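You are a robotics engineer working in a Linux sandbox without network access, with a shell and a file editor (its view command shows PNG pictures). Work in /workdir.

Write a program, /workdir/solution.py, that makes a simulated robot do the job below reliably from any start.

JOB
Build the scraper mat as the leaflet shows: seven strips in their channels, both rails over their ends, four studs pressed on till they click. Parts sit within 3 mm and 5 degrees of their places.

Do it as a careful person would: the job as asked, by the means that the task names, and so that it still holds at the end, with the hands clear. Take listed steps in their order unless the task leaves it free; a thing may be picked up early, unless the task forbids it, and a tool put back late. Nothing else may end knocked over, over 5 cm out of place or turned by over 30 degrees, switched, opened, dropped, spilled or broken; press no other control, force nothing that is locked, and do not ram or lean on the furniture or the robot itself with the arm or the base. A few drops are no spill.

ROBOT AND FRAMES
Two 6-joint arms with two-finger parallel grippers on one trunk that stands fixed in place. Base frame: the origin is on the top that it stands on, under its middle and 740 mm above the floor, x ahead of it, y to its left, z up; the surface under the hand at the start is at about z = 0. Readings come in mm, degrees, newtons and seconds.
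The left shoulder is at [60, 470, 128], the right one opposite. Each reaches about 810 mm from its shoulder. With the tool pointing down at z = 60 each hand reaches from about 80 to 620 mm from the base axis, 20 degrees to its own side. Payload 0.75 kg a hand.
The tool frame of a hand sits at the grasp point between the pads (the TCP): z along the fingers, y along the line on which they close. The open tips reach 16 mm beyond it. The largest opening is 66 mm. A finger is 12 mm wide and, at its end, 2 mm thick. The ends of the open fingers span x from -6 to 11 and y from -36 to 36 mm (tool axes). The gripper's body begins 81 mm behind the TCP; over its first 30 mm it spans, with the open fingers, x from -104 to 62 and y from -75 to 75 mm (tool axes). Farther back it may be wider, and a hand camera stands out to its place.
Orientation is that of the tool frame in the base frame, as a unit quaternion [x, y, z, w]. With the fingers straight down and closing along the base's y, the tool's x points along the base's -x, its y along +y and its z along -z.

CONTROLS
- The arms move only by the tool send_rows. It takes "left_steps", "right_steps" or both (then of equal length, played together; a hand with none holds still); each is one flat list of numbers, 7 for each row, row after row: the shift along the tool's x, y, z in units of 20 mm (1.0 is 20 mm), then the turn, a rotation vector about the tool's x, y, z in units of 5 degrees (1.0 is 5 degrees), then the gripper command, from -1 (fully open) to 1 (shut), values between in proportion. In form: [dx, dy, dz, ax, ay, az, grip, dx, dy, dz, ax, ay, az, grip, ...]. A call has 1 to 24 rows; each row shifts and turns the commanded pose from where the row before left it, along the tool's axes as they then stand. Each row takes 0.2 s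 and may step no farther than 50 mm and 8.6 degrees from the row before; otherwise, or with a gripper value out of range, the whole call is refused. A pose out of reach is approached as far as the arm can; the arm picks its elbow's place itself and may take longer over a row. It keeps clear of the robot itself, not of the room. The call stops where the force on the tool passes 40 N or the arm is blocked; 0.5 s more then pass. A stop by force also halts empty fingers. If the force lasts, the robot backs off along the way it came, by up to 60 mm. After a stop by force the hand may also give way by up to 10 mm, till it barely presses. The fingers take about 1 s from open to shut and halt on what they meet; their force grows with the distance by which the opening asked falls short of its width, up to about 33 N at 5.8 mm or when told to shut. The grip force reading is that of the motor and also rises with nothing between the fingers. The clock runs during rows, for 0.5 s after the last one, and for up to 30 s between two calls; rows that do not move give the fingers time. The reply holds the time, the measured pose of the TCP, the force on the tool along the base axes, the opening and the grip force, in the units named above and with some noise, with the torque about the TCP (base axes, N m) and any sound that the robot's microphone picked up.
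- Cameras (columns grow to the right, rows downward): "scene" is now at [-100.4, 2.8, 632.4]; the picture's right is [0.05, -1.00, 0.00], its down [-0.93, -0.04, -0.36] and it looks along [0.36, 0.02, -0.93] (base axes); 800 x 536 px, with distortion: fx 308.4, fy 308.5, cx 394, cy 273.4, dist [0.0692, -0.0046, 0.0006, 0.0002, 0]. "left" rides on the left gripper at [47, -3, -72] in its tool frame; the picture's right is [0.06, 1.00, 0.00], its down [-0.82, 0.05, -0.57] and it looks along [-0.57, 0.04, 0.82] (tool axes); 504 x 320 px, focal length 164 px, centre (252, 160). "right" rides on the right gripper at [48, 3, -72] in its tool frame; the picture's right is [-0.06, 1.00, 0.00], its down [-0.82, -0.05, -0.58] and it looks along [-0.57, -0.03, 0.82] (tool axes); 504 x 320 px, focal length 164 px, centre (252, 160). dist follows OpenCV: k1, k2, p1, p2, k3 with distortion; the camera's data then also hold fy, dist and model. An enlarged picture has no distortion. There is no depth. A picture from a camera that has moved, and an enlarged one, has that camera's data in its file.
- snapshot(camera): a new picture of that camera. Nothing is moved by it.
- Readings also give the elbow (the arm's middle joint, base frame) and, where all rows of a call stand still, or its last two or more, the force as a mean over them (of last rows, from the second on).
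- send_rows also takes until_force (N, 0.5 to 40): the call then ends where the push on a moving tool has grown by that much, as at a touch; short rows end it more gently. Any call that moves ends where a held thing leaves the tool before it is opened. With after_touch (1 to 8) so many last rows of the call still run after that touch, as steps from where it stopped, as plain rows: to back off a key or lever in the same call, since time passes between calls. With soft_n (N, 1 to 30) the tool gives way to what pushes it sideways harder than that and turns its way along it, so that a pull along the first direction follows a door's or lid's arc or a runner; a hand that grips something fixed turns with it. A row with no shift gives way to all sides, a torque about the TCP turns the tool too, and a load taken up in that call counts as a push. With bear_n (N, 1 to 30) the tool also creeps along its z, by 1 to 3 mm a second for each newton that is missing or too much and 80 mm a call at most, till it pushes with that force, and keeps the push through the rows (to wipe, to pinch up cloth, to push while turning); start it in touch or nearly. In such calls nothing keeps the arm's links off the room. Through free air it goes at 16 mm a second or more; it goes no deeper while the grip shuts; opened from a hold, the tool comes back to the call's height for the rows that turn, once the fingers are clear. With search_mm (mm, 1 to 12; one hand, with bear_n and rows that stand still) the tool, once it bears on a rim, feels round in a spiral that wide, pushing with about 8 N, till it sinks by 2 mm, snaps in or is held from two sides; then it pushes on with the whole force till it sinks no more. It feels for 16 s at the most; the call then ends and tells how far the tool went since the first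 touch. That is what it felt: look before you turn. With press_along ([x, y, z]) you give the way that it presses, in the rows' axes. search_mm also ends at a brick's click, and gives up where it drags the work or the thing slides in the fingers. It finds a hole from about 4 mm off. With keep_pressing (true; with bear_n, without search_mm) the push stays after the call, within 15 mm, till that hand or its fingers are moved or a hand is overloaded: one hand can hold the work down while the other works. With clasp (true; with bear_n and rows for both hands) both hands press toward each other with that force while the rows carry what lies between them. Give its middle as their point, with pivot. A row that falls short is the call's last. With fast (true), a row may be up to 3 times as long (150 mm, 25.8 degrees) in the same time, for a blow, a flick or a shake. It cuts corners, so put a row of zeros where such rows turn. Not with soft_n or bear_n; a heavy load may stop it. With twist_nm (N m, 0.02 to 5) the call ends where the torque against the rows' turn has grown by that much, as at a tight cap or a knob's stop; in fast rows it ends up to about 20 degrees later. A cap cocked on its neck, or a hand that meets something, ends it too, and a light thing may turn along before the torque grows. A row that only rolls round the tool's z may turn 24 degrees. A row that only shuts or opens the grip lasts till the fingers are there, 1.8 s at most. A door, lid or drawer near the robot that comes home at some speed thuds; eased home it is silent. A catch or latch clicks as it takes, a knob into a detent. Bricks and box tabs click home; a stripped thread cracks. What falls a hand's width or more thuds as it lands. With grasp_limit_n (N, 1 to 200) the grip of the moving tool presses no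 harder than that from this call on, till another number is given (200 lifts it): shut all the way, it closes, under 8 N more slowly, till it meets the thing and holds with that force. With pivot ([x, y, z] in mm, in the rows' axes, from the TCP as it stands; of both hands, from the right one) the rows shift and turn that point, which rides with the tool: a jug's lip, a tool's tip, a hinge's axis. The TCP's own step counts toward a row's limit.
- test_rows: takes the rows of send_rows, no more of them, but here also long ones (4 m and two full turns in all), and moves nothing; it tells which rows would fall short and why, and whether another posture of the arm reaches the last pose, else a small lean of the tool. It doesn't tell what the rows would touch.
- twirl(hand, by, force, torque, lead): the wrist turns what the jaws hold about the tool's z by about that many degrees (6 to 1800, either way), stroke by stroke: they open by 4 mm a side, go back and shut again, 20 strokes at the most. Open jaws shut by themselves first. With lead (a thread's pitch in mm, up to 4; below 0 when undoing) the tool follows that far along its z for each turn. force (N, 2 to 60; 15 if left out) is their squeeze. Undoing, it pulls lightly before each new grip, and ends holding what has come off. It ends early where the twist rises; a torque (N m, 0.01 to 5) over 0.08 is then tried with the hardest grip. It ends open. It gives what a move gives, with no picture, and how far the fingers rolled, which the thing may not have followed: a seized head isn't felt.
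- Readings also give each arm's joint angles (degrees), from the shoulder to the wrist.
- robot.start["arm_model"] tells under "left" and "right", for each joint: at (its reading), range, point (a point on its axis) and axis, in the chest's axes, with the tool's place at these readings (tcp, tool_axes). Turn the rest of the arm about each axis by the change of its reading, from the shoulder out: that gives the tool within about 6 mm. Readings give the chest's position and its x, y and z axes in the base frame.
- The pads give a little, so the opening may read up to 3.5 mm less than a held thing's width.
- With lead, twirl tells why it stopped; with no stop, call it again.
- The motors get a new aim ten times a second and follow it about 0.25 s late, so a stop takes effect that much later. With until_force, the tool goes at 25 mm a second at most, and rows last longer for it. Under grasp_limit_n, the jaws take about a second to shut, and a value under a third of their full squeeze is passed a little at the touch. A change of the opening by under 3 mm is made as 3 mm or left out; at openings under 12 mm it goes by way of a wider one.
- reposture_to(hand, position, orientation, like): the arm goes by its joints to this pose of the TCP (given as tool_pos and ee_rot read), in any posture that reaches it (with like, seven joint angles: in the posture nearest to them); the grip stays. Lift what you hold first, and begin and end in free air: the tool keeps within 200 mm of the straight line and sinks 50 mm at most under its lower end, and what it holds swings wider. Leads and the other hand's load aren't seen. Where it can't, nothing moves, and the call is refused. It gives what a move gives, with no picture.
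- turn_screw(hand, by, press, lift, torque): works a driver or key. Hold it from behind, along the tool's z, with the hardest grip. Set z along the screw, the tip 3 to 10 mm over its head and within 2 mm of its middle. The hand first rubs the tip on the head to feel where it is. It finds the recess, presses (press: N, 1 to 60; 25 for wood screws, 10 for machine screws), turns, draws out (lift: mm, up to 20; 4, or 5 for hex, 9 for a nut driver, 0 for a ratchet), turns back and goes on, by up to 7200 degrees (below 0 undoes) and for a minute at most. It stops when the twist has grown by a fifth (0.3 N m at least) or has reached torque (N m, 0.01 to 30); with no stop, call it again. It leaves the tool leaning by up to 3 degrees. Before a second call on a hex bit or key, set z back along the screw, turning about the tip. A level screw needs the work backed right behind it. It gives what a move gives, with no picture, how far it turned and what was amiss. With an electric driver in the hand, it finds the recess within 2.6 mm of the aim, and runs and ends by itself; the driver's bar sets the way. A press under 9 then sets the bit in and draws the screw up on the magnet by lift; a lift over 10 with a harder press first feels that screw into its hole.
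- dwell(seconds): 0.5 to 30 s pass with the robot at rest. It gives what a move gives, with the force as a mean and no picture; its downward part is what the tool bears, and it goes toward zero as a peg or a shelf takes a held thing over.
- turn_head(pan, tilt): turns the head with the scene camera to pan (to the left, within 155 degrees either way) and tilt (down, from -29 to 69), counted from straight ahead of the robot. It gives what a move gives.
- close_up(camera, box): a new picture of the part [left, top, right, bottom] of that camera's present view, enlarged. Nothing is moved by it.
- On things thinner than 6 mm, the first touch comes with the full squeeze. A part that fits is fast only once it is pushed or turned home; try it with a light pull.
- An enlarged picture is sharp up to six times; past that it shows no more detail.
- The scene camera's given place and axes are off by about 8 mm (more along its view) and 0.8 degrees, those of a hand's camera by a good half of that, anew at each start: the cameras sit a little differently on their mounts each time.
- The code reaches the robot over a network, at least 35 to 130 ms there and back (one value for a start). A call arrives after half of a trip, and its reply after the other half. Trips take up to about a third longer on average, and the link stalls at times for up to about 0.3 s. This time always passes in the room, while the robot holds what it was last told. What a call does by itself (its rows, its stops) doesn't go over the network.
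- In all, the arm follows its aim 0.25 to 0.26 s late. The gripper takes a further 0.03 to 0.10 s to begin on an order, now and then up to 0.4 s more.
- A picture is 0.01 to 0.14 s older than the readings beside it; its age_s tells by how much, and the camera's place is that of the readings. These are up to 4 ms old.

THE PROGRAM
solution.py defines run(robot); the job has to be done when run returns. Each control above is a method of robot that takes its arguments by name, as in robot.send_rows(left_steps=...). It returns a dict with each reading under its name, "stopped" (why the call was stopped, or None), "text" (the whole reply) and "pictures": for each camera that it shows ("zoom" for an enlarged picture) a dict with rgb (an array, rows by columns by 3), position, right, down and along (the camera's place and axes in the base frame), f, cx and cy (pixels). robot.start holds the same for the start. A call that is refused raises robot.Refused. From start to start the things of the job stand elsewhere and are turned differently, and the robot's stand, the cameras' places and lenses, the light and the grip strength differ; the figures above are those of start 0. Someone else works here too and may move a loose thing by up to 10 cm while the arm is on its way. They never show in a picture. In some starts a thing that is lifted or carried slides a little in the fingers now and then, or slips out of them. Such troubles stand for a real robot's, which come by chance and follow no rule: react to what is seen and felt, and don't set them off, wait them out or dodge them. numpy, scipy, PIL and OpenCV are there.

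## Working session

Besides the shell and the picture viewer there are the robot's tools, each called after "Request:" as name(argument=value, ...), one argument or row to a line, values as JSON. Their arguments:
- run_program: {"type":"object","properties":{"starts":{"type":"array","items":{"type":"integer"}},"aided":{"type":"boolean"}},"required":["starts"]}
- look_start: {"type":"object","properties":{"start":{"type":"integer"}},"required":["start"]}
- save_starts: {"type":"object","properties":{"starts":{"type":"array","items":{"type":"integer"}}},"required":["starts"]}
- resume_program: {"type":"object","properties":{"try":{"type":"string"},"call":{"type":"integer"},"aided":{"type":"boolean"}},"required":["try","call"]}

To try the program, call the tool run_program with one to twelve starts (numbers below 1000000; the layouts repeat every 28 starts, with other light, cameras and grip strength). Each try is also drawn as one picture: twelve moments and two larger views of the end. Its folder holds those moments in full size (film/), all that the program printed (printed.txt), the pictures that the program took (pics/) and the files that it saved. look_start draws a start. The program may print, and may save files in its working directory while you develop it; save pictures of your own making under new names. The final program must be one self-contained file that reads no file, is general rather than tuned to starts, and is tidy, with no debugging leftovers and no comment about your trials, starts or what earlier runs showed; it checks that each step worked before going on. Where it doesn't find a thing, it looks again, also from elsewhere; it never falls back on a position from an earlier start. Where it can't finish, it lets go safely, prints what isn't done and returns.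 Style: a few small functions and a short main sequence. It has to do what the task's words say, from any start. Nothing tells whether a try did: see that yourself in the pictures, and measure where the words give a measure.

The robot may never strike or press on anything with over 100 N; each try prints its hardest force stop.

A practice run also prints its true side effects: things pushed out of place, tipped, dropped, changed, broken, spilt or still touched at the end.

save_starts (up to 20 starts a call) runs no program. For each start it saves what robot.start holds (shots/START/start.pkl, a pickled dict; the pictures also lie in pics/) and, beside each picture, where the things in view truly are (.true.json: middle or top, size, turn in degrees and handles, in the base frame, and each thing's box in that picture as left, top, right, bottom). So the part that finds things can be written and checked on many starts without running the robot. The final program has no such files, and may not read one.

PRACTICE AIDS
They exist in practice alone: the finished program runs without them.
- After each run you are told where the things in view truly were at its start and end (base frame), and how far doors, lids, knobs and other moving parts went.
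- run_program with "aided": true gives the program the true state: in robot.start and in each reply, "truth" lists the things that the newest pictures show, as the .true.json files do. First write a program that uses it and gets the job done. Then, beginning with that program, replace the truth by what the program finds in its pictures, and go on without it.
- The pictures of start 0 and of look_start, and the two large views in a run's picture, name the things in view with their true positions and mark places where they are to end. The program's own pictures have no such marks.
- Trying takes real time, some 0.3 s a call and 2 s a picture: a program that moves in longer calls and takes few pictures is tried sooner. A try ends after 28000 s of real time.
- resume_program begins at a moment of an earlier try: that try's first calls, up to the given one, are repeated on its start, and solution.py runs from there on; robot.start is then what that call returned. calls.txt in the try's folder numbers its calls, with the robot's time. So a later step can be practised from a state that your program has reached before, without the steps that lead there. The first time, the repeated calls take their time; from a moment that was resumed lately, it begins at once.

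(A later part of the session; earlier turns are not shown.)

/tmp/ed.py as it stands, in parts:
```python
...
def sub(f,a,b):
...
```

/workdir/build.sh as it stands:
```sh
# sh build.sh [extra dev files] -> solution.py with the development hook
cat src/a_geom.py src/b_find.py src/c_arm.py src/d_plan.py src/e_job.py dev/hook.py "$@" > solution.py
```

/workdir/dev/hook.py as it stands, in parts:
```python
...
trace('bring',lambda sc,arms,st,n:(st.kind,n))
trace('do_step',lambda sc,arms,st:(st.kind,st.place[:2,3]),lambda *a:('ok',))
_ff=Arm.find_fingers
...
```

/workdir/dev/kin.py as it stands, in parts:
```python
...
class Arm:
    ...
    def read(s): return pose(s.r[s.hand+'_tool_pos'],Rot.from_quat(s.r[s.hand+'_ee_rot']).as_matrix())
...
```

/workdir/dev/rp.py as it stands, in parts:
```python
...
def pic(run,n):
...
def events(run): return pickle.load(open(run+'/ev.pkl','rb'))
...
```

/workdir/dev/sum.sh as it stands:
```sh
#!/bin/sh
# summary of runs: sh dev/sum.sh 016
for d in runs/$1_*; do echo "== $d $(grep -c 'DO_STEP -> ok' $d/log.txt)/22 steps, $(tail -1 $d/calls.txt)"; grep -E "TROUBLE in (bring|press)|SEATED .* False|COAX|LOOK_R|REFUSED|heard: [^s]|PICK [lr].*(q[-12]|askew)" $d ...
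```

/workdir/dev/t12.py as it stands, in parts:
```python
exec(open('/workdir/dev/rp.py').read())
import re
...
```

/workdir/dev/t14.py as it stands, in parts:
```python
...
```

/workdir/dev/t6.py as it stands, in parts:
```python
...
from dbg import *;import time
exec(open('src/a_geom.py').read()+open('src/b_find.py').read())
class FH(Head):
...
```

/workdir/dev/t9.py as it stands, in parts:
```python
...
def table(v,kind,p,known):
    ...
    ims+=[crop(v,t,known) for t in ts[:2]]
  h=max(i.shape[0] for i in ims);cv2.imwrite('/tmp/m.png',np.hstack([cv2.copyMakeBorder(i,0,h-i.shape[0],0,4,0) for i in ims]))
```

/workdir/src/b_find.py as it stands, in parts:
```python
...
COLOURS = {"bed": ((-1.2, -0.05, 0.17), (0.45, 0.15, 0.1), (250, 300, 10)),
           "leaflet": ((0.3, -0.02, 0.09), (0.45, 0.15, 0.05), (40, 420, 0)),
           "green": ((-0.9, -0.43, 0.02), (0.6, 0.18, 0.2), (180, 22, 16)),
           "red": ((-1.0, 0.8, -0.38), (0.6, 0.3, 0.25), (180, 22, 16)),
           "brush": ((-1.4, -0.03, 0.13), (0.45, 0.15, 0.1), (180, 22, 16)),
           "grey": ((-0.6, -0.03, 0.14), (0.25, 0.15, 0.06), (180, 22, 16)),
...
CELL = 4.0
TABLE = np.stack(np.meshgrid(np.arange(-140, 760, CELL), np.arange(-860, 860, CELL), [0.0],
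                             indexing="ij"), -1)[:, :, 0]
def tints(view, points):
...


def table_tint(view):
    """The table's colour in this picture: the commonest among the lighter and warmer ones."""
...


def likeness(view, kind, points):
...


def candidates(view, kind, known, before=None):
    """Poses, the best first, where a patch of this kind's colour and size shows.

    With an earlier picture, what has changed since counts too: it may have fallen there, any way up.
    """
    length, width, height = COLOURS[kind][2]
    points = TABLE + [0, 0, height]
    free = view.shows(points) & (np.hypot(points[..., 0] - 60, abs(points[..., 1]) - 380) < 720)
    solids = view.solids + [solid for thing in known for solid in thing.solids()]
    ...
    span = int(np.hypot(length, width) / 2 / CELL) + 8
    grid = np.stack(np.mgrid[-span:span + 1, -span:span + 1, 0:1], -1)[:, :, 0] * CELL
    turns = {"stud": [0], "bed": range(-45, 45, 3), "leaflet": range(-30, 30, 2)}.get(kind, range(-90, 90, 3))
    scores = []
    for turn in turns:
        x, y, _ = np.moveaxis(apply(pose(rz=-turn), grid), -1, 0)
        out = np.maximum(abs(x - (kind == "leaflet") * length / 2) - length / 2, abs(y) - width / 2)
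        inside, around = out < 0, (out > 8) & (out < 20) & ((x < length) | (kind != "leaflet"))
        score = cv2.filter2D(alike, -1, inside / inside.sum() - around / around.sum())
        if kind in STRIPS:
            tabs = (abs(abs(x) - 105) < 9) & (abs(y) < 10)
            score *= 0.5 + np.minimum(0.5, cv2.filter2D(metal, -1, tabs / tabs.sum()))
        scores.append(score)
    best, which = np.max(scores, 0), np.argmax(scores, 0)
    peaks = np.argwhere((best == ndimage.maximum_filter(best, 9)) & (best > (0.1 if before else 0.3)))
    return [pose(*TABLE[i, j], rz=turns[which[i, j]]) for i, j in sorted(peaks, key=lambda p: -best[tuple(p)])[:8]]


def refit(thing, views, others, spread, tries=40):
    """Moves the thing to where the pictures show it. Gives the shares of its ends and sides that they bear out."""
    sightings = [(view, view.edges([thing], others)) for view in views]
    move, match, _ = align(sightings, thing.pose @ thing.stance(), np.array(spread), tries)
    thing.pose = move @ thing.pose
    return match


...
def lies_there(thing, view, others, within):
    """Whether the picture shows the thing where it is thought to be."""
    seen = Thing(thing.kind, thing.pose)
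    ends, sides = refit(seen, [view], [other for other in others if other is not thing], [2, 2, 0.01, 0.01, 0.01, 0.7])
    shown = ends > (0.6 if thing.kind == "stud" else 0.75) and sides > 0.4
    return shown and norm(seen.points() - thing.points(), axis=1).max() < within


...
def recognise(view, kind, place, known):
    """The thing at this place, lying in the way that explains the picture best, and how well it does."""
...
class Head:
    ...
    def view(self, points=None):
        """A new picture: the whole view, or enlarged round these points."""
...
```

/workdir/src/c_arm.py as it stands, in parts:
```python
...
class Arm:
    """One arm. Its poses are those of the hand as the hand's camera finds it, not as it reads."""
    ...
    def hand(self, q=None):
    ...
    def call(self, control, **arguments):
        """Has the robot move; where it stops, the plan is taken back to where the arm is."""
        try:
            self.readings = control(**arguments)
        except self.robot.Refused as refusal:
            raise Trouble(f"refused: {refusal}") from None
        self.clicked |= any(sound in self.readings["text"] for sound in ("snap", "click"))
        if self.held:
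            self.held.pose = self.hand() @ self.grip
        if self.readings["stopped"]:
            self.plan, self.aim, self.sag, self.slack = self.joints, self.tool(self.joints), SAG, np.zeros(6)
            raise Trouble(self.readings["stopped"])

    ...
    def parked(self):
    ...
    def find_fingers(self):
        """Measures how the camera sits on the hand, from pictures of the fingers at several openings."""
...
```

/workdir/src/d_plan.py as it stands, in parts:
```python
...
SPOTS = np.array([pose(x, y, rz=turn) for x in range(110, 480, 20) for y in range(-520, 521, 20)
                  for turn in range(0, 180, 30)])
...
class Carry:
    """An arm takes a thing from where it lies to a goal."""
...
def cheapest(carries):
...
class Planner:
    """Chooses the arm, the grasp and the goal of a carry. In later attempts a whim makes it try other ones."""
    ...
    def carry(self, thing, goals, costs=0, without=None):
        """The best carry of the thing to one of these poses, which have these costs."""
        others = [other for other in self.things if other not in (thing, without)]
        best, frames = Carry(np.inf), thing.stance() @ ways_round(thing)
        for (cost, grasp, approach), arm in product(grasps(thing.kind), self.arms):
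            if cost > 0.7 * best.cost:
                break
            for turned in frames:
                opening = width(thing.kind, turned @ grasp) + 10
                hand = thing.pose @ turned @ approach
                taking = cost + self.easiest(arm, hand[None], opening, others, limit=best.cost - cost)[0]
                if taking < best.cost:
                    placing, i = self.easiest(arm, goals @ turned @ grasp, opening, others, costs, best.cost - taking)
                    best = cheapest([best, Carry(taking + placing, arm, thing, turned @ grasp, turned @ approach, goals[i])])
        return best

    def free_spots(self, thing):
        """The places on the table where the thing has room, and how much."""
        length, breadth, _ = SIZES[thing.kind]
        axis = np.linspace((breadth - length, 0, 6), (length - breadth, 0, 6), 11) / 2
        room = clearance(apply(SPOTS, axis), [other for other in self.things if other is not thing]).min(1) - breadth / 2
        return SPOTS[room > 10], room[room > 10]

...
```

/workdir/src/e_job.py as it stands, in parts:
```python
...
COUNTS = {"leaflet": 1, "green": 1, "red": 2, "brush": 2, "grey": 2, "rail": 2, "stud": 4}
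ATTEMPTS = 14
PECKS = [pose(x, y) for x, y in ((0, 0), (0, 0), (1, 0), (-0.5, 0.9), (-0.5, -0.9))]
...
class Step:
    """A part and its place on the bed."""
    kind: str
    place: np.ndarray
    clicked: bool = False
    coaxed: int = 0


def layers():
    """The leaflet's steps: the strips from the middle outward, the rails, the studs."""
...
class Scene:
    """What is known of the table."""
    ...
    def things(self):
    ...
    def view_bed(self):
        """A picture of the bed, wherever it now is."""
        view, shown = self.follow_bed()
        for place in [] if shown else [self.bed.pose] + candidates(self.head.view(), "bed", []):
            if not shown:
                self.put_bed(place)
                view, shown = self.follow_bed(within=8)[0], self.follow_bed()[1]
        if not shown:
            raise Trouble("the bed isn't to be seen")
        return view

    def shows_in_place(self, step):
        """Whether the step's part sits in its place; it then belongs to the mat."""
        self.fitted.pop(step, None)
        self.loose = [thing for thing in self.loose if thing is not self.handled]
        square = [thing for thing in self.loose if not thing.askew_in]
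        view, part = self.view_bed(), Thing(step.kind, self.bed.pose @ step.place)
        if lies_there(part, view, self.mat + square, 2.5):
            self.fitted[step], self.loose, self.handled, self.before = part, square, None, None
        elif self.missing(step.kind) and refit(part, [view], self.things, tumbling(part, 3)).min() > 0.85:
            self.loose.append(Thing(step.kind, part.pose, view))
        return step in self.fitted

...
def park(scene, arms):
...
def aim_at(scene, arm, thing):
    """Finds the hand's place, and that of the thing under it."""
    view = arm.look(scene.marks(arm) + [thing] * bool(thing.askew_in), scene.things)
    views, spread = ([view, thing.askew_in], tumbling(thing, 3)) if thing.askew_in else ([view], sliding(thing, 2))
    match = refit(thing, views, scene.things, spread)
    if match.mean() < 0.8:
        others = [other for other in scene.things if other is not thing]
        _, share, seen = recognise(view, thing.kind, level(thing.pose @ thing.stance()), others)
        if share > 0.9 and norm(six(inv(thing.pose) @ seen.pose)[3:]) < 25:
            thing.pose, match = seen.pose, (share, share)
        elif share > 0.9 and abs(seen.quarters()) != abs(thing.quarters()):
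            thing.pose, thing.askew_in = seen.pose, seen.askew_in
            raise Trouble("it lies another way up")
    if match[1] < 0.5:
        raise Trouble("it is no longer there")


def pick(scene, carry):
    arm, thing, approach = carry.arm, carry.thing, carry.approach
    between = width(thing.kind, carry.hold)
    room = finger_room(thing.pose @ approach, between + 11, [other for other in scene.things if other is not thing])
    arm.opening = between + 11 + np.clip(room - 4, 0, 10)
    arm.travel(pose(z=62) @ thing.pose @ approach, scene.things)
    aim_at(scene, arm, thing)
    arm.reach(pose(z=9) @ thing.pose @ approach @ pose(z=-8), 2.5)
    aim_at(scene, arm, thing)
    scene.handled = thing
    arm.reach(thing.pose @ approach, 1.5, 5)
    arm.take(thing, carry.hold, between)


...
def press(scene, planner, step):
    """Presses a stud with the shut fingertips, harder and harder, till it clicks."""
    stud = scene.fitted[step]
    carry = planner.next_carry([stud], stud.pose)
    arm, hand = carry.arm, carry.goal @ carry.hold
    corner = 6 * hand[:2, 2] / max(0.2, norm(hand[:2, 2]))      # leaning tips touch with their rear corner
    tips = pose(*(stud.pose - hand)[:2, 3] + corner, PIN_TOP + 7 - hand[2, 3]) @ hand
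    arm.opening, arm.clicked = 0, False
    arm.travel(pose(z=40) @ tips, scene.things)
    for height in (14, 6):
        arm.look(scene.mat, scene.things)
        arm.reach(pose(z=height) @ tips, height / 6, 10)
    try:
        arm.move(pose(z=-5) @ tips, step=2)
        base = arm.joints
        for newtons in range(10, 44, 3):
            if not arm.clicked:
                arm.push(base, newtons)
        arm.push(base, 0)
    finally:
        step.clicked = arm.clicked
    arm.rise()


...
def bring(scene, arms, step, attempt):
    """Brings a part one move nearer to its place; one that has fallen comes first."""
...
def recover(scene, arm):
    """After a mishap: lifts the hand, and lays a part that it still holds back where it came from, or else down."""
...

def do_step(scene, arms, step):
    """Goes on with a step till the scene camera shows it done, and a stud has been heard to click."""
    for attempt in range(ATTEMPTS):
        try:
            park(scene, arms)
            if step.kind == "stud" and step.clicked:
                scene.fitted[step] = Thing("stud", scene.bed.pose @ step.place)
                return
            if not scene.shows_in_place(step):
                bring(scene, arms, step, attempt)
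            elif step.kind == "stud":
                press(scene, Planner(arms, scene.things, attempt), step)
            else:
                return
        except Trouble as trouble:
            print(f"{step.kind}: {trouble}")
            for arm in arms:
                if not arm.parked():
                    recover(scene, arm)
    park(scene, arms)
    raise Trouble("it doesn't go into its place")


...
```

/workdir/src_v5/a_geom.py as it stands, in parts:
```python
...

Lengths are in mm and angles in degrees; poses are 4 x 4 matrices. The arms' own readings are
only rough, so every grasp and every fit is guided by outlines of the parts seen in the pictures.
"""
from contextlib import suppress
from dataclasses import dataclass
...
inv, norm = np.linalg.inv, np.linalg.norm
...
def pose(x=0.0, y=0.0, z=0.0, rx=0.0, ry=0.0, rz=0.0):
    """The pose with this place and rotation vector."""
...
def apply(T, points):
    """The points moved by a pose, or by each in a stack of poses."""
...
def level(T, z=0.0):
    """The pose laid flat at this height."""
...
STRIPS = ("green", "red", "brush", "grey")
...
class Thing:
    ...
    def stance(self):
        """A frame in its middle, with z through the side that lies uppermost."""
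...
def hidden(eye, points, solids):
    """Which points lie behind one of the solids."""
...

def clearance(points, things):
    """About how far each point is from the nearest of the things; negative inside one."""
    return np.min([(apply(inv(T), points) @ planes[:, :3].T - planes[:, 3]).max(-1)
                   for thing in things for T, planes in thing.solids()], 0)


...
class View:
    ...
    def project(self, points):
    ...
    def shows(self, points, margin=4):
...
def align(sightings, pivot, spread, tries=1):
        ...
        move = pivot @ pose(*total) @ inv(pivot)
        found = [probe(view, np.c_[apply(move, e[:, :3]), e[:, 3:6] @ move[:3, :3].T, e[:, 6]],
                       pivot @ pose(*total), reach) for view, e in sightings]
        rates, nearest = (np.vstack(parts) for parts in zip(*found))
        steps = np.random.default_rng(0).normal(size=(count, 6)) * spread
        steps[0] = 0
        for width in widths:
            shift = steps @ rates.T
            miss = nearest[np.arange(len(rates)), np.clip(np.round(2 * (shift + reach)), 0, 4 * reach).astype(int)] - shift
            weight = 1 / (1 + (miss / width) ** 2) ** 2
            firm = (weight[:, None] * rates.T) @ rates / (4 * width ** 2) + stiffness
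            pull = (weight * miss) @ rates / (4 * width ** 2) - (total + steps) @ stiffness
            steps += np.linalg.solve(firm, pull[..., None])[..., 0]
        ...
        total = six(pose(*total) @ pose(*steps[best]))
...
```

```bash
cd /workdir; cp -r src src_v6; for d in runs/021_*; do echo "$d snaps $(grep -c 'heard: snap' $d/log.txt) $(grep -o 'heard: [a-z ,]*' $d/log.txt | grep -v snap | sort | uniq -c | tr '\n' ' ') :: $(grep -E 'PUSH.*CLICK' $d/log.txt | grep -v 'PUSH 0' | awk '{print $3}' | tr '\n' ' ')"; done; sh dev/sum.sh 021 110 | grep -v "SEATED\|left the tool\|no longer"; python3 dev/t12.py 021 | cut -c1-130; python3 dev/t14.py 021
```

```text
runs/021_start184 snaps 4  :: 22 16 16 25 
runs/021_start185 snaps 4  :: 25 16 19 28 
runs/021_start186 snaps 4  :: 28 19 28 19 
runs/021_start188 snaps 4  :: 22 16 19 16 
runs/021_start189 snaps 4  :: 25 16 22 19 
runs/021_start192 snaps 4  :: 19 19 16 19 
runs/021_start194 snaps 4  :: 19 22 22 22 
runs/021_start196 snaps 4  :: 28 19 25 16 
runs/021_start197 snaps 4  :: 16 25 19 16 
runs/021_start200 snaps 4  :: 25 19 16 25 
runs/021_start209 snaps 4  :: 19 22 19 19 
runs/021_start223 snaps 4  :: 22 19 19 19 
== runs/021_start184 22/22 steps, 681 790.4 s send_rows
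== runs/021_start185 22/22 steps, 584 739.7 s send_rows
== runs/021_start186 22/22 steps, 541 648.5 s send_rows
[491] TROUBLE in press stopped in row 3 (right hand): the force on the tool passed its limit at 40 N (the read
== runs/021_start188 22/22 steps, 541 644.6 s send_rows
== runs/021_start189 22/22 steps, 563 725.1 s send_rows
== runs/021_start192 22/22 steps, 580 680.3 s send_rows
[509] TROUBLE in press stopped in row 3 (right hand): the force on the tool passed its limit at 40 N (the read
== runs/021_start194 22/22 steps, 604 741.9 s send_rows
== runs/021_start196 22/22 steps, 589 715.0 s send_rows
== runs/021_start197 22/22 steps, 586 688.8 s send_rows
[311] COAX_RAIL [110.3  -0.1  19.4   2.1  -2.6  89.6] [463.5 135.7  12. ]
== runs/021_start200 22/22 steps, 657 804.5 s send_rows
[409] COAX_RAIL [-107.1    0.3   17.1   -2.2    0.8   90.2] [238.7 -41.1  12. ]
[595] TROUBLE in bring the hand's camera doesn't show what it should
== runs/021_start209 22/22 steps, 635 758.4 s send_rows
[565] TROUBLE in press stopped in row 3 (right hand): the force on the tool passed its limit at 40 N (the read
== runs/021_start223 22/22 steps, 598 756.2 s send_rows
184 r R471 lean  1 dir   48 first r  2.4 t  0.1 z 32.9 | N25 r  2.4 t -0.0 z 31.9 F   3.3  -0.3  26.4 CLICK
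185 l R452 lean  0 dir  119 first r -0.2 t  0.0 z 30.8 | N25 r -2.2 t  0.4 z 28.9 F  16.6  -1.1  28.9 CLICK
185 r R467 lean  0 dir  113 first r  0.8 t -0.3 z 28.5 | N28 r  1.8 t -0.3 z 27.7 F  14.1   1.1  30.6 CLICK
186 l R447 lean  0 dir  -15 first r  1.5 t -1.3 z 31.7 | N28 r  1.2 t -1.3 z 30.6 F  13.4   1.1  27.9 CLICK
186 r R586 lean 24 dir   12 first r  2.1 t -0.6 z 29.8 | N28 r  1.1 t -0.6 z 29.6 F -12.4   0.9  -2.8 CLICK
189 l R481 lean 12 dir   93 first r  0.9 t  2.1 z 30.5 | N25 r  1.0 t  1.8 z 30.0 F   5.8  -1.1  27.8 CLICK
192 r R599 lean 24 dir   13 first r  0.9 t -0.1 z 27.9 | N25 r  0.4 t  0.4 z 27.5 F   6.3   0.3  28.9 STOP
196 l R441 lean  0 dir  -81 first r  0.4 t  1.0 z 31.6 | N28 r  0.0 t  0.2 z 30.4 F   0.5  -2.3  24.9 CLICK
196 r R518 lean  0 dir -129 first r -0.6 t -2.3 z 28.2 | N25 r -0.9 t -2.4 z 27.1 F   8.8   1.1  25.6 CLICK
197 l R386 lean  0 dir   20 first r  1.1 t -1.4 z 32.1 | N25 r  0.6 t -1.0 z 31.0 F  13.1   0.7  25.2 CLICK
200 l R460 lean  0 dir   60 first r  1.0 t -0.5 z 31.4 | N25 r  1.1 t -0.9 z 30.0 F   3.4  -0.4  23.9 CLICK
200 r R464 lean  0 dir  124 first r  0.3 t  1.8 z 33.3 | N25 r -0.3 t  1.4 z 32.8 F  10.3  -0.6  29.7 CLICK
209 r R594 lean 24 dir   14 first r  1.2 t  1.4 z 26.5 | N25 r  0.6 t  2.0 z 25.5 F  15.4  -0.1  27.3 STOP
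easy 37 [  1.5  -0.   30.6  18.8   0.9  -0.1  29.5   8.1   0.1  22.3   4.9 436.4] [  1.3   0.9   1.6   2.1   1.2   0.8   1.6   5.2
('rail', 0) 10 25.4 20.5 | 20.6 | 18.0 | 24.1 22.3 | 20.6 | 25.6 25.6 20.8 | 18.8 | 19.7 | 18.1 | 23.8 19.7
('rail', 12) 9 27.1 25.1 19.9 | 21.5 | 19.5 | 20.4 | 23.9 17.0 | 21.7 | 20.1 | 22.0 | 25.4 21.8
('rail', 24) 5 19.9 | 19.5 | 24.0 24.7 18.8 | 21.4 | 19.5
('stud', 0) 29 21.6 | 20.2 | 19.7 | 20.1 | 18.9 | 21.0 | 18.6 | 20.8 | 19.0 | 22.2 | 18.2 | 21.9 | 20.0 | 19.7 | 21.3 | 20.2 | 19.0 | 19.6 | 19.2 | 20.6 | 18.5 | 21.4 | 20.7 | 23.2 20.2 | 22.3 19.6 | 18.6 | 18.8 | 22.2 | 21.1
('stud', 12) 13 26.0 19.4 | 20.6 | 18.2 | 18.8 | 21.4 | 21.7 | 19.4 | 20.0 | 19.3 | 18.7 | 23.2 | 17.7 | 21.5
('stud', 24) 5 20.6 | 19.5 | 21.8 | 23.2 17.7 | 25.8 21.1
('stud', 36) 1 19.7
```

View /workdir/runs/021_start200/film.png

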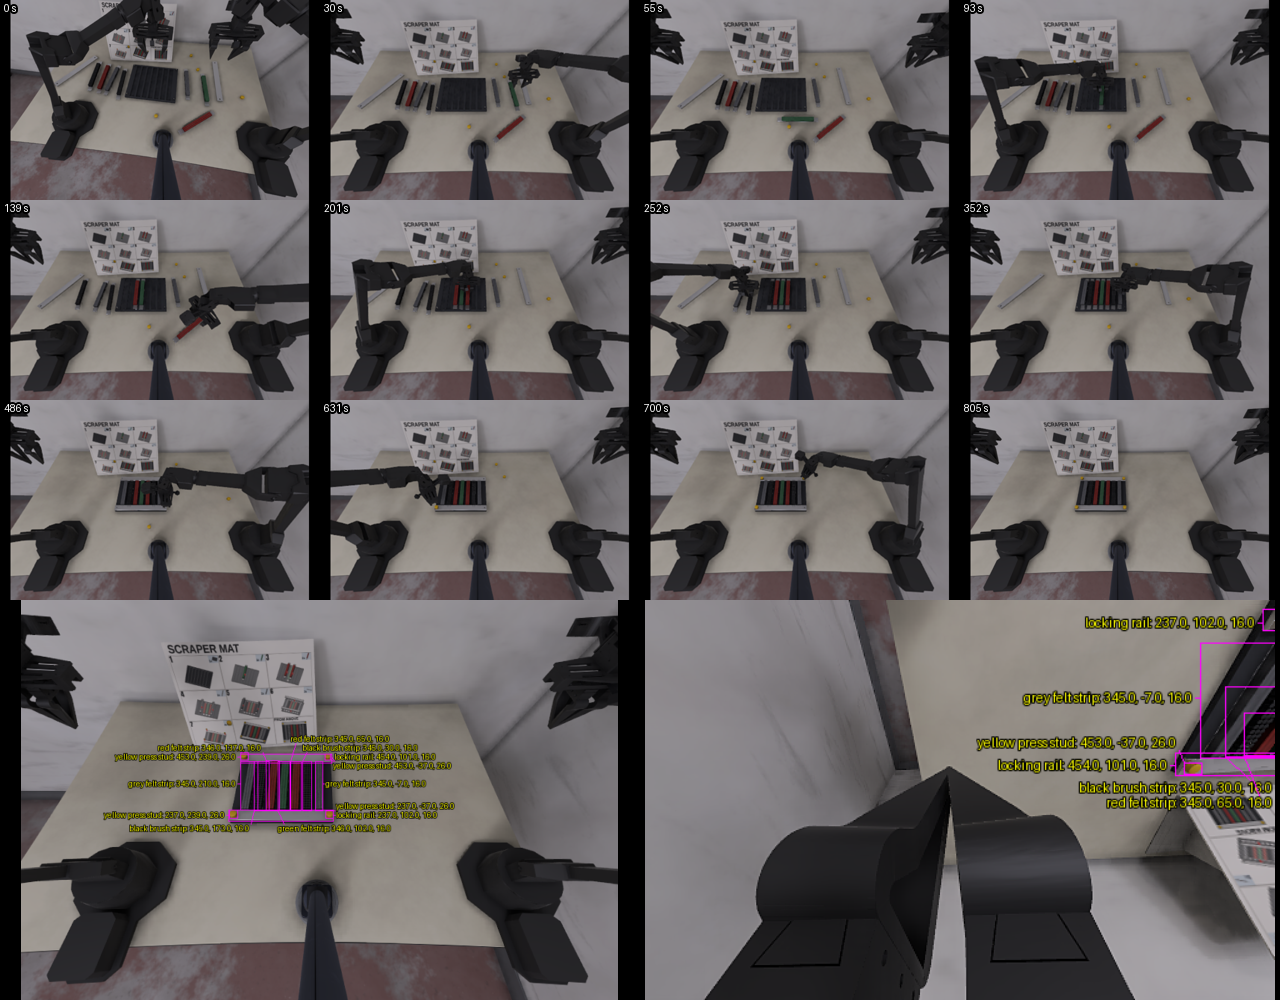

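```bash
cd /workdir; python3 dev/t12.py 021 all | awk '$5>5' | cut -c1-120 | grep -v '##'; cat > /tmp/a.py <<'E'
exec(open('/workdir/dev/rp.py').read())
ims=[]
for run in sorted(glob.glob('runs/02[01]_*'))[::2]:
    e=[e for e in events(run) if e['what']=='recognise' and e['kind']=='leaflet'][0]
    ev=[e for e in events(run) if e['what']=='candidates'][1]
    v=pic(run,ev['view'][0]);v.pose=ev['view'][1];T=e['found']
    P=apply(T,[(126,210,270),(126,-210,270),(0,-210,0),(0,210,0)]);uv=v.project(P).astype(np.float32)
    H=cv2.getPerspectiveTransform(uv,np.float32([(0,0),(400,0),(400,280),(0,280)]))
    im=cv2.warpPerspective(v.rgb[:,:,::-1],H,(400,280),flags=cv2.INTER_CUBIC);im=np.clip(im*230/np.percentile(im,90),0,255).astype(np.uint8)
    cv2.putText(im,run[-3:],(340,20),0,.7,(0,0,255),2);ims.append(im)
cv2.imwrite('/tmp/m.png',np.vstack([np.hstack(ims[i:i+4]) for i in range(0,12,4)]))
E
python3 /tmp/a.py
```

```text
184 r R586 lean 24 dir   10 first r  3.7 t  1.1 z 33.2 | N16 r  2.5 t  0.3 z 32.0 F  11.9  -0.6  21.5 CLICK
185 r R581 lean 24 dir   11 first r  4.4 t  1.4 z 28.1 | N19 r  3.4 t  1.1 z 26.4 F  10.2  -0.5  20.9 CLICK
186 r R586 lean 24 dir   12 first r  2.1 t -0.6 z 29.8 | N28 r  1.1 t -0.6 z 29.6 F -12.4   0.9  -2.8 CLICK
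188 r R546 lean 13 dir    8 first r  2.9 t  1.1 z 31.4 | N19 r  1.7 t  0.8 z 30.7 F   5.8   0.8  21.1 CLICK
189 l R481 lean 12 dir   93 first r  0.9 t  2.1 z 30.5 | N25 r  1.0 t  1.8 z 30.0 F   5.8  -1.1  27.8 CLICK
189 r R554 lean 12 dir  -15 first r  2.4 t -0.6 z 31.2 | N22 r  1.3 t -1.3 z 30.5 F   3.3   0.0  20.9 CLICK
192 r R599 lean 24 dir   13 first r  0.9 t -0.1 z 27.9 | N25 r  0.4 t  0.4 z 27.5 F   6.3   0.3  28.9 STOP
192 r R599 lean 24 dir  -17 first r  2.7 t -1.1 z 30.4 | N16 r  1.5 t -1.2 z 30.0 F  17.3   1.4  17.1 CLICK
200 r R582 lean 25 dir   13 first r  3.2 t  0.9 z 28.4 | N16 r  2.3 t  0.4 z 28.2 F  -4.6   1.1  14.4 CLICK
209 r R594 lean 24 dir   14 first r  1.2 t  1.4 z 26.5 | N25 r  0.6 t  2.0 z 25.5 F  15.4  -0.1  27.3 STOP
209 r R594 lean 24 dir  -17 first r  3.5 t -0.9 z 29.0 | N19 r  2.6 t -0.0 z 28.3 F   0.2   0.3  20.4 CLICK
223 l R515 lean 12 dir   40 first r  2.7 t  1.8 z 33.6 | N22 r  2.1 t  0.5 z 32.5 F   1.9   1.5  21.2 CLICK
223 r R516 lean 12 dir   21 first r  3.0 t  2.0 z 28.9 | N19 r  2.6 t  1.6 z 27.9 F   2.8   0.1  16.9 CLICKTraceback (most recent call last):
  File "/tmp/a.py", line 7, in <module>
    P=apply(T,[(126,210,270),(126,-210,270),(0,-210,0),(0,210,0)]);uv=v.project(P).astype(np.float32)
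  File "<string>", line 42, in apply
TypeError: 'NoneType' object is not subscriptable
```

View /tmp/m.png

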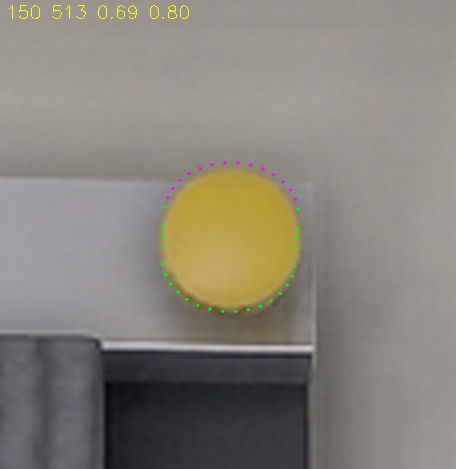

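```bash
cd /workdir; for d in runs/02[01]_*; do echo "$d $(grep -E 'recognise leaflet' $d/log.txt | sed 's/.*recognise leaflet//; s/leaflet.*//' | tr -s ' ' | head -4 | tr '\n' ';') n=$(grep -c 'recognise leaflet' $d/log.txt)"; done | cut -c6-170; sed -i "s/e\['kind'\]=='leaflet'\]\[0\]/e['kind']=='leaflet' and e['found'] is not None][0]/" /tmp/a.py; python3 /tmp/a.py
```

```text
020_start170  [492. 128. 0.] -> 3.2 0.81 ; [496. 176. -2.] -> 0.0 0.00; [332. 808. 0.] -> 0.0 0.00; [332. 752. 0.] -> 0.0 0.00; n=8
020_start171  [536. 56. 0.] -> 4.3 0.94 ; n=1
020_start173  [504. 100. -2.] -> 3.6 0.85 ; n=1
020_start174  [520. 68. 0.] -> 3.9 0.90 ; n=1
020_start175  [532. 96. 0.] -> 3.2 0.81 ; [532. 144. 0.] -> 0.0 0.00; [ 120. -852. 0.] -> 0.0 0.00; [532. -8. 0.] -> 0.0 0.00; n=8
020_start176  [ 120. -860. 0.] -> 0.0 0.00; [532. 220. -4.] -> 3.2 0.81 ; [536. 268. -4.] -> 0.0 0.00; [352. 792. 4.] -> 0.0 0.00; n=8
020_start177  [488. 56. -2.] -> 4.0 0.90 ; n=1
020_start180  [516. 120. -2.] -> 3.2 0.81 ; [516. 168. -2.] -> 0.0 0.00; [516. 236. 0.] -> 0.0 0.00; [520. 272. -2.] -> 0.0 0.00; n=8
020_start181  [544. 108. 0.] -> 3.2 0.81 ; [544. 156. 0.] -> 0.0 0.00; [ 588. -248. 0.] -> 0.0 0.00; [ 588. -292. 4.] -> 0.0 0.00; n=8
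020_start183  [536. 112. 0.] -> 3.5 0.84 ; n=1
020_start190  [520. 48. 0.] -> 4.1 0.92 ; n=1
020_start193  [324. 852. 0.] -> 0.0 0.00; [524. 4. 0.] -> 4.0 0.91 ; n=2
021_start184  [516. 92. 0.] -> 3.7 0.87 ; n=1
021_start185  [520. 92. 0.] -> 4.3 0.94 ; n=1
021_start186  [520. 92. 0.] -> 3.2 0.81 ; [520. 140. 0.] -> 0.0 0.00; [ 112. -852. 0.] -> 0.0 0.00; [328. 768. 0.] -> 0.0 0.00; n=8
021_start188  [468. 128. 0.] -> 3.5 0.84 ; n=1
021_start189  [ 92. -860. 0.] -> 0.0 0.00; [ 92. -852. 0.] -> 0.0 0.00; [ 92. -836. 0.] -> 0.0 0.00; [ 92. -832. 0.] -> 0.0 0.00; n=5
021_start192  [ 124. -852. 0.] -> 0.0 0.00; [532. 196. -2.] -> 2.9 0.78 ; [536. 244. -4.] -> 0.0 0.00; [ 148. -636. -12.] -> 0.0 0.00; n=8
021_start194  [356. 856. 0.] -> 0.0 0.00; [532. 56. 4.] -> 3.9 0.89 ; n=2
021_start196  [488. 56. 0.] -> 4.0 0.90 ; n=1
021_start197  [528. 44. 4.] -> 3.9 0.89 ; n=1
021_start200  [516. 208. 4.] -> 3.8 0.88 ; n=1
021_start209  [532. 112. 0.] -> 3.9 0.89 ; n=1
021_start223  [332. 856. 0.] -> 0.0 0.00; [500. 72. 0.] -> 3.7 0.87 ; n=2
```

View /tmp/m.png

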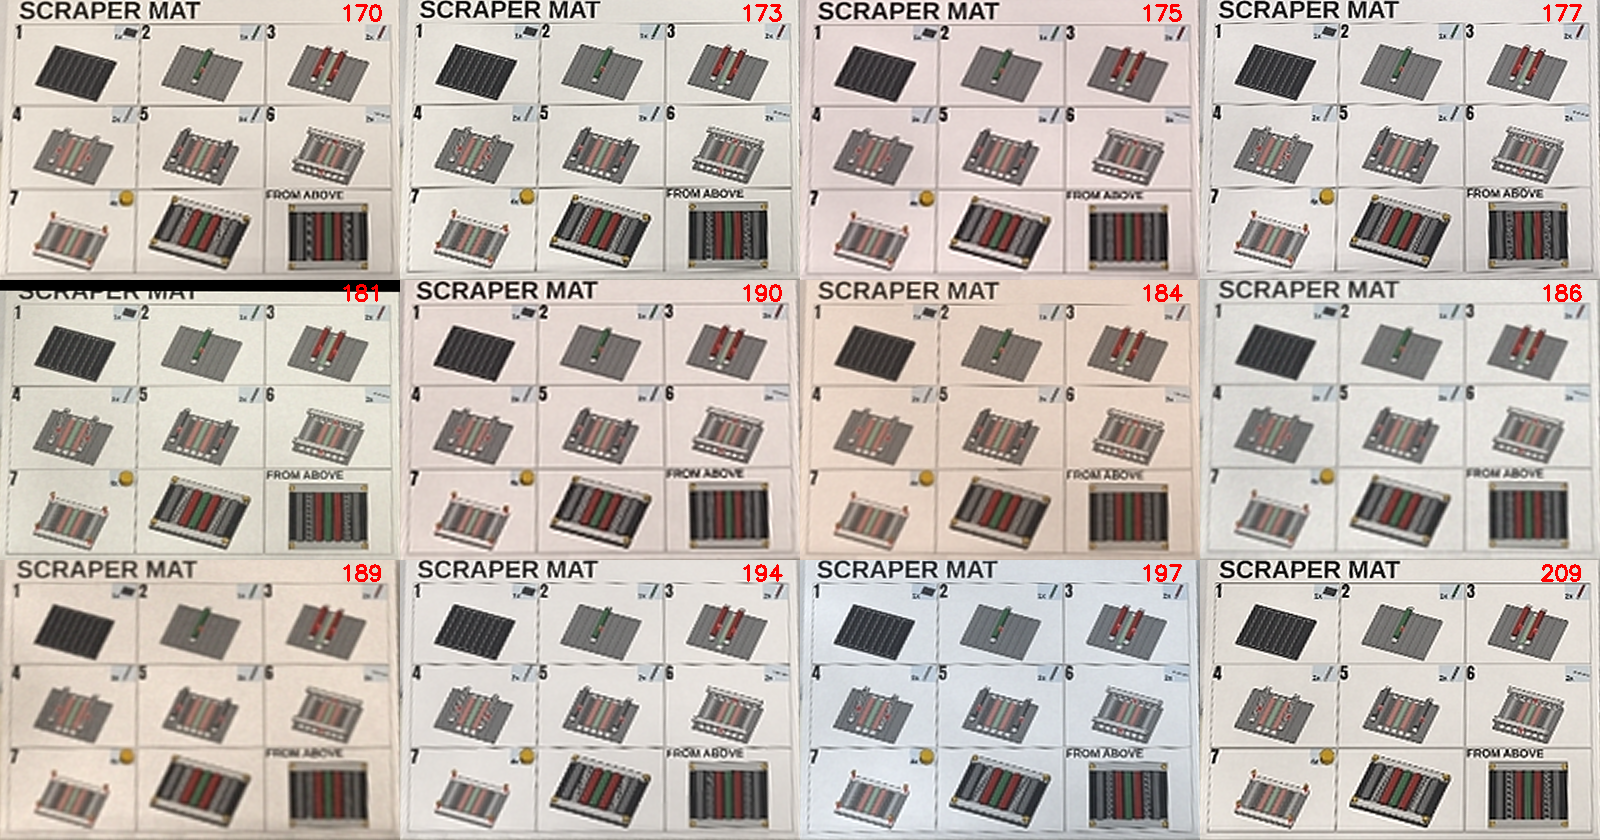

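```bash
cd /workdir; cat > dev/t15.py <<'E'
exec(open('/workdir/dev/rp.py').read())
for run in sorted(glob.glob('runs/02[01]_*'))[int(sys.argv[1])::2]:
    E=events(run);out=[]
    for kind in ('leaflet','rail'):
        ev=[e for e in E if e['what']=='candidates' and e['kind']==kind][0]
        v=pic(run,ev['view'][0]);v.pose=ev['view'][1]
        true=[e['found'] for e in E if e['what']=='recognise' and e['kind']==kind and e['found'] is not None and e['call']<50][:1 if kind=='leaflet' else 2]
        for c in (ev['found'],candidates(v,kind,things(ev['others']))):
            out.append(str([next((i for i,p in enumerate(c) if norm(p[:2,3]-T[:2,3])<45),None) for T in true])+'/%d'%len(c))
    print(run[-3:],*out)
E
python3 - <<'E'
exec(open('/tmp/ed.py').read())
sub('src/b_find.py',"inside / inside.sum() - around / around.sum())","inside / inside.sum() - around / around.sum(), borderType=cv2.BORDER_CONSTANT)")
sub('src/e_job.py',"""    corner = 6 * hand[:2, 2] / max(0.2, norm(hand[:2, 2]))      # leaning tips touch with their rear corner
""","""    lean = hand[:2, 2]
    corner = lean * (8 + 4 / max(0.2, norm(lean)))      # leaning tips touch with their rear corner, and give way
""")
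sub('src/c_arm.py','''any(sound in self.readings["text"] for sound in ("snap", "click"))''','''any(sound in self.readings["text"].partition("heard")[2] for sound in ("snap", "click"))''')
E
(python3 dev/t15.py 0 > /tmp/o1 2>&1 &); python3 dev/t15.py 1; sleep 3; cat /tmp/o1
```

```text
171 [0]/8 [0]/7 [0, 1]/8 [0, 1]/8
174 [0]/7 [0]/7 [0, 1]/7 [0, 1]/7
176 [1]/8 [0]/8 [0, 1]/8 [0, 1]/8
180 [0]/8 [0]/7 [0, 1]/8 [0, 1]/8
183 [0]/8 [0]/8 [0, 1]/8 [0, 1]/8
193 [1]/8 [0]/8 [0, 1]/8 [0, 1]/8
185 [0]/8 [0]/7 [0, 1]/8 [0, 1]/8
188 [0]/8 [0]/8 [0, 1]/8 [0, 1]/8
192 [1]/8 [0]/8 [0, 1]/8 [0, 1]/8
196 [0]/8 [0]/8 [0, 1]/8 [0, 1]/8
200 [0]/8 [0]/8 [0, 1]/8 [0, 1]/8
223 [1]/8 [0]/8 [0, 1]/8 [0, 1]/8
170 [0]/8 [0]/8 [0, 1]/8 [0, 1]/8
173 [0]/8 [0]/7 [0, 1]/8 [0, 1]/8
175 [0]/8 [0]/8 [0, 1]/8 [0, 1]/8
177 [0]/8 [0]/7 [0, 1]/8 [0, 1]/8
181 [0]/8 [0]/8 [0, 1]/7 [0, 1]/8
190 [0]/8 [0]/8 [0, 1]/8 [0, 1]/8
184 [0]/8 [0]/8 [0, 1]/8 [0, 1]/8
186 [0]/8 [0]/8 [0, 1]/8 [0, 1]/8
189 [4]/8 [0]/8 [0, 1]/8 [0, 1]/8
194 [1]/8 [0]/8 [0, 1]/8 [0, 1]/8
197 [0]/8 [0]/6 [0, 1]/8 [0, 1]/8
209 [0]/8 [0]/8 [0, 1]/8 [0, 1]/8
```

```bash
cd /workdir; cat src/a_geom.py src/b_find.py src/c_arm.py src/d_plan.py src/e_job.py > /tmp/s.py; python3 - <<'E'
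import ast,re,collections
s=open('/tmp/s.py').read();t=ast.parse(s)
words=collections.Counter(re.findall(r'[A-Za-z_]\w*',s))
defs=[n.name for n in ast.walk(t) if isinstance(n,(ast.FunctionDef,ast.ClassDef))]+[x.id for n in t.body if isinstance(n,ast.Assign) for tt in n.targets for x in ast.walk(tt) if isinstance(x,ast.Name)]
print('once:',[d for d in defs if words[d]<2])
for f in ast.walk(t):
    if isinstance(f,ast.FunctionDef):
        st={n.id for n in ast.walk(f) if isinstance(n,ast.Name) and isinstance(n.ctx,ast.Store)}|{a.arg for a in f.args.args};ld={n.id for n in ast.walk(f) if isinstance(n,ast.Name) and isinstance(n.ctx,ast.Load)}
        if st-ld-{'_','self'}: print('unused in',f.name,st-ld-{'_','self'})
print('long:',[(i+1,len(l)) for i,l in enumerate(s.split('\n')) if len(l)>120])
print(sorted(((f.end_lineno-f.lineno+1,f.name) for f in ast.walk(t) if isinstance(f,ast.FunctionDef)),reverse=True)[:12],len(s.split('\n')))
E
```

```text
once: ['run']
long: [(310, 123), (936, 125), (943, 121)]
[(32, 'candidates'), (30, 'align'), (23, 'press'), (22, 'probe'), (21, 'do_step'), (20, 'bring'), (19, 'outline'), (19, 'find_fingers'), (18, 'landings'), (17, 'easiest'), (16, 'path'), (16, '__init__')] 1325
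```

```bash
cd /workdir; cat > /tmp/e.py <<'E'
exec(open('/tmp/ed.py').read())
A,B,C,D,J='src/a_geom.py','src/b_find.py','src/c_arm.py','src/d_plan.py','src/e_job.py'
sub(A,'''Lengths are in mm and angles in degrees; poses are 4 x 4 matrices. The arms' own readings are
only rough, so every grasp and every fit is guided by outlines of the parts seen in the pictures.
"""''','''Lengths are in mm and angles in degrees; poses are 4 x 4 matrices. The arms' own readings are
only rough, so every grasp and every fit is guided by outlines of the parts seen in the pictures.
The file goes from the tools (poses, shapes, pictures, arms, planning) to the job; run is at its end.
"""''')
sub(A,'''            miss = nearest[np.arange(len(rates)), np.clip(np.round(2 * (shift + reach)), 0, 4 * reach).astype(int)] - shift
''','''            column = np.clip(np.round(2 * (shift + reach)), 0, 4 * reach).astype(int)
            miss = nearest[np.arange(len(rates)), column] - shift
''')
s=open(B).read();a=s.index('def candidates(');b=s.index('def refit(')
s=s[:a]+'''def patch_scores(kind, turn, alike, metal):
    """How well a thing of this kind, turned so, fits the colours round each cell of the table."""
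    length, width, _ = COLOURS[kind][2]
    span = int(np.hypot(length, width) / 2 / CELL) + 8
    grid = np.stack(np.mgrid[-span:span + 1, -span:span + 1, 0:1], -1)[:, :, 0] * CELL
    x, y, _ = np.moveaxis(apply(pose(rz=-turn), grid), -1, 0)
    out = np.maximum(abs(x - (kind == "leaflet") * length / 2) - length / 2, abs(y) - width / 2)
    inside, around = out < 0, (out > 8) & (out < 20) & ((x < length) | (kind != "leaflet"))
    scores = cv2.filter2D(alike, -1, inside / inside.sum() - around / around.sum(), borderType=cv2.BORDER_CONSTANT)
    if kind in STRIPS:
        tabs = (abs(abs(x) - 105) < 9) & (abs(y) < 10)
        scores *= 0.5 + np.minimum(0.5, cv2.filter2D(metal, -1, tabs / tabs.sum()))
    return scores


def candidates(view, kind, known, before=None):
    """Poses, the best first, where a patch of this kind's colour and size shows.

    With an earlier picture, what has changed since counts too: it may have fallen there, any way up.
    """
    points = TABLE + [0, 0, COLOURS[kind][2][2]]
    free = view.shows(points) & (np.hypot(points[..., 0] - 60, abs(points[..., 1]) - 380) < 720)
    solids = view.solids + [solid for thing in known for solid in thing.solids()]
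    free[free] = ~hidden(view.pose[:3, 3], points[free], solids)
    alike, metal = likeness(view, kind, points), likeness(view, "rail", TABLE + [0, 0, 6])
    if before:
        change = tints(view, points) - table_tint(view) - tints(before, points) + table_tint(before)
        changed = np.clip(norm(change * (1, 2, 3), axis=-1) / 0.25 - 0.5, 0, 1) * before.shows(points)
        alike, free = np.maximum(alike, metal * (kind in STRIPS)), 0.4 * free + 0.6 * changed
    turns = {"stud": [0], "bed": range(-45, 45, 3), "leaflet": range(-30, 30, 2)}.get(kind, range(-90, 90, 3))
    scores = [patch_scores(kind, turn, alike * free, metal) for turn in turns]
    best, which = np.max(scores, 0), np.argmax(scores, 0)
    peaks = np.argwhere((best == ndimage.maximum_filter(best, 9)) & (best > (0.1 if before else 0.3)))
    return [pose(*TABLE[i, j], rz=turns[which[i, j]]) for i, j in sorted(peaks, key=lambda p: -best[tuple(p)])[:8]]


'''+s[b:]
open(B,'w').write(s)
sub(D,'''                    best = cheapest([best, Carry(taking + placing, arm, thing, turned @ grasp, turned @ approach, goals[i])])
''','''                    carry = Carry(taking + placing, arm, thing, turned @ grasp, turned @ approach, goals[i])
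                    best = cheapest([best, carry])
''')
sub(D,'''        room = clearance(apply(SPOTS, axis), [other for other in self.things if other is not thing]).min(1) - breadth / 2
''','''        room = clearance(apply(SPOTS, axis), besides(thing, self.things)).min(1) - breadth / 2
''')
sub(A,'''def clearance(points, things):''','''def besides(thing, things):
    return [other for other in things if other is not thing]


def clearance(points, things):''')
sub(B,"[other for other in others if other is not thing], [2, 2,","besides(thing, others), [2, 2,")
sub(J,'''        others = [other for other in scene.things if other is not thing]
        _, share, seen = recognise(view, thing.kind, level(thing.pose @ thing.stance()), others)
''','''        _, share, seen = recognise(view, thing.kind, level(thing.pose @ thing.stance()), besides(thing, scene.things))
''')
sub(J,"between + 11, [other for other in scene.things if other is not thing])","between + 11, besides(thing, scene.things))")
sub(J,"self.loose = [thing for thing in self.loose if thing is not self.handled]","self.loose = besides(self.handled, self.loose)")
sub(J,"ATTEMPTS = 14","ATTEMPTS = 20       # moves for one step, counting those that hand a part over or set it upright")
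sub(J,'''    clicked: bool = False
    coaxed: int = 0
''','''    done: bool = False
    clicked: bool = False
    coaxed: int = 0
''')
s=open(J).read();a=s.index('def do_step(')
s=s[:a]+'''def advance(scene, arms, step, attempt):
    """Makes the step's next move; true once the scene camera shows it done, and a stud has been heard to click."""
    park(scene, arms)
    if step.kind == "stud" and step.clicked:
        scene.fitted[step] = Thing("stud", scene.bed.pose @ step.place)
        return True
    if not scene.shows_in_place(step):
        bring(scene, arms, step, attempt)
    elif step.kind == "stud":
        press(scene, Planner(arms, scene.things, attempt), step)
    else:
        return True
    return False


def do_step(scene, arms, step):
    """Goes on with a step, through mishaps, till it is done; gives whether it is."""
    step.done = False
    for attempt in range(ATTEMPTS):
        try:
            step.done = advance(scene, arms, step, attempt)
        except Trouble as trouble:
            print(f"{step.kind}: {trouble}")
            for arm in arms:
                if not arm.parked():
                    recover(scene, arm)
        if step.done:
            return True
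    park(scene, arms)
    return False


def run(robot):
    arms = [Arm(robot, side) for side in ("left", "right")]
    strips, rails, studs = layers()
    try:
        for arm in arms:
            arm.find_fingers()
        scene = Scene(robot)
        twice = 2 * strips + 2 * rails      # the second round checks each layer before it is covered
        if all(do_step(scene, arms, step) for step in twice):
            for step in studs:
                do_step(scene, arms, step)
    except Trouble as trouble:
        print(trouble)
    left = [step.kind for step in strips + rails + studs if not step.done]
    print("Not done: " + ", ".join(left) if left else "The mat is built.")
'''
open(J,'w').write(s)
sub('dev/hook.py',"lambda *a:('ok',))","lambda r,*a:('ok' if r else 'FAILED',))")
E
python3 /tmp/e.py; sh build.sh; awk 'length>120{print FILENAME": "FNR}' src/*; python3 dev/t6.py 3 8; python3 dev/t8.py 7
```

```text
11 16 max [1.24 0.69 0.46] leaf [array([536.74,  99.65,   0.  ,   0.06])] 18.7s []
9 16 max [1.29 1.25 0.5 ] leaf [array([500.06,  53.17,   0.  ,  -1.46])] 18.4s []
7 31s greR12s:8@110,0 +L12s:2 redL:0 redR12s:7@110,0 +L12s:2 bruL:0 bruL:1 greL:0 greR12s:2 raiL12:4 raiR24:6 stuL:0 stuR:5@130,0 +L:0 stuR12:2 stuR:0
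```

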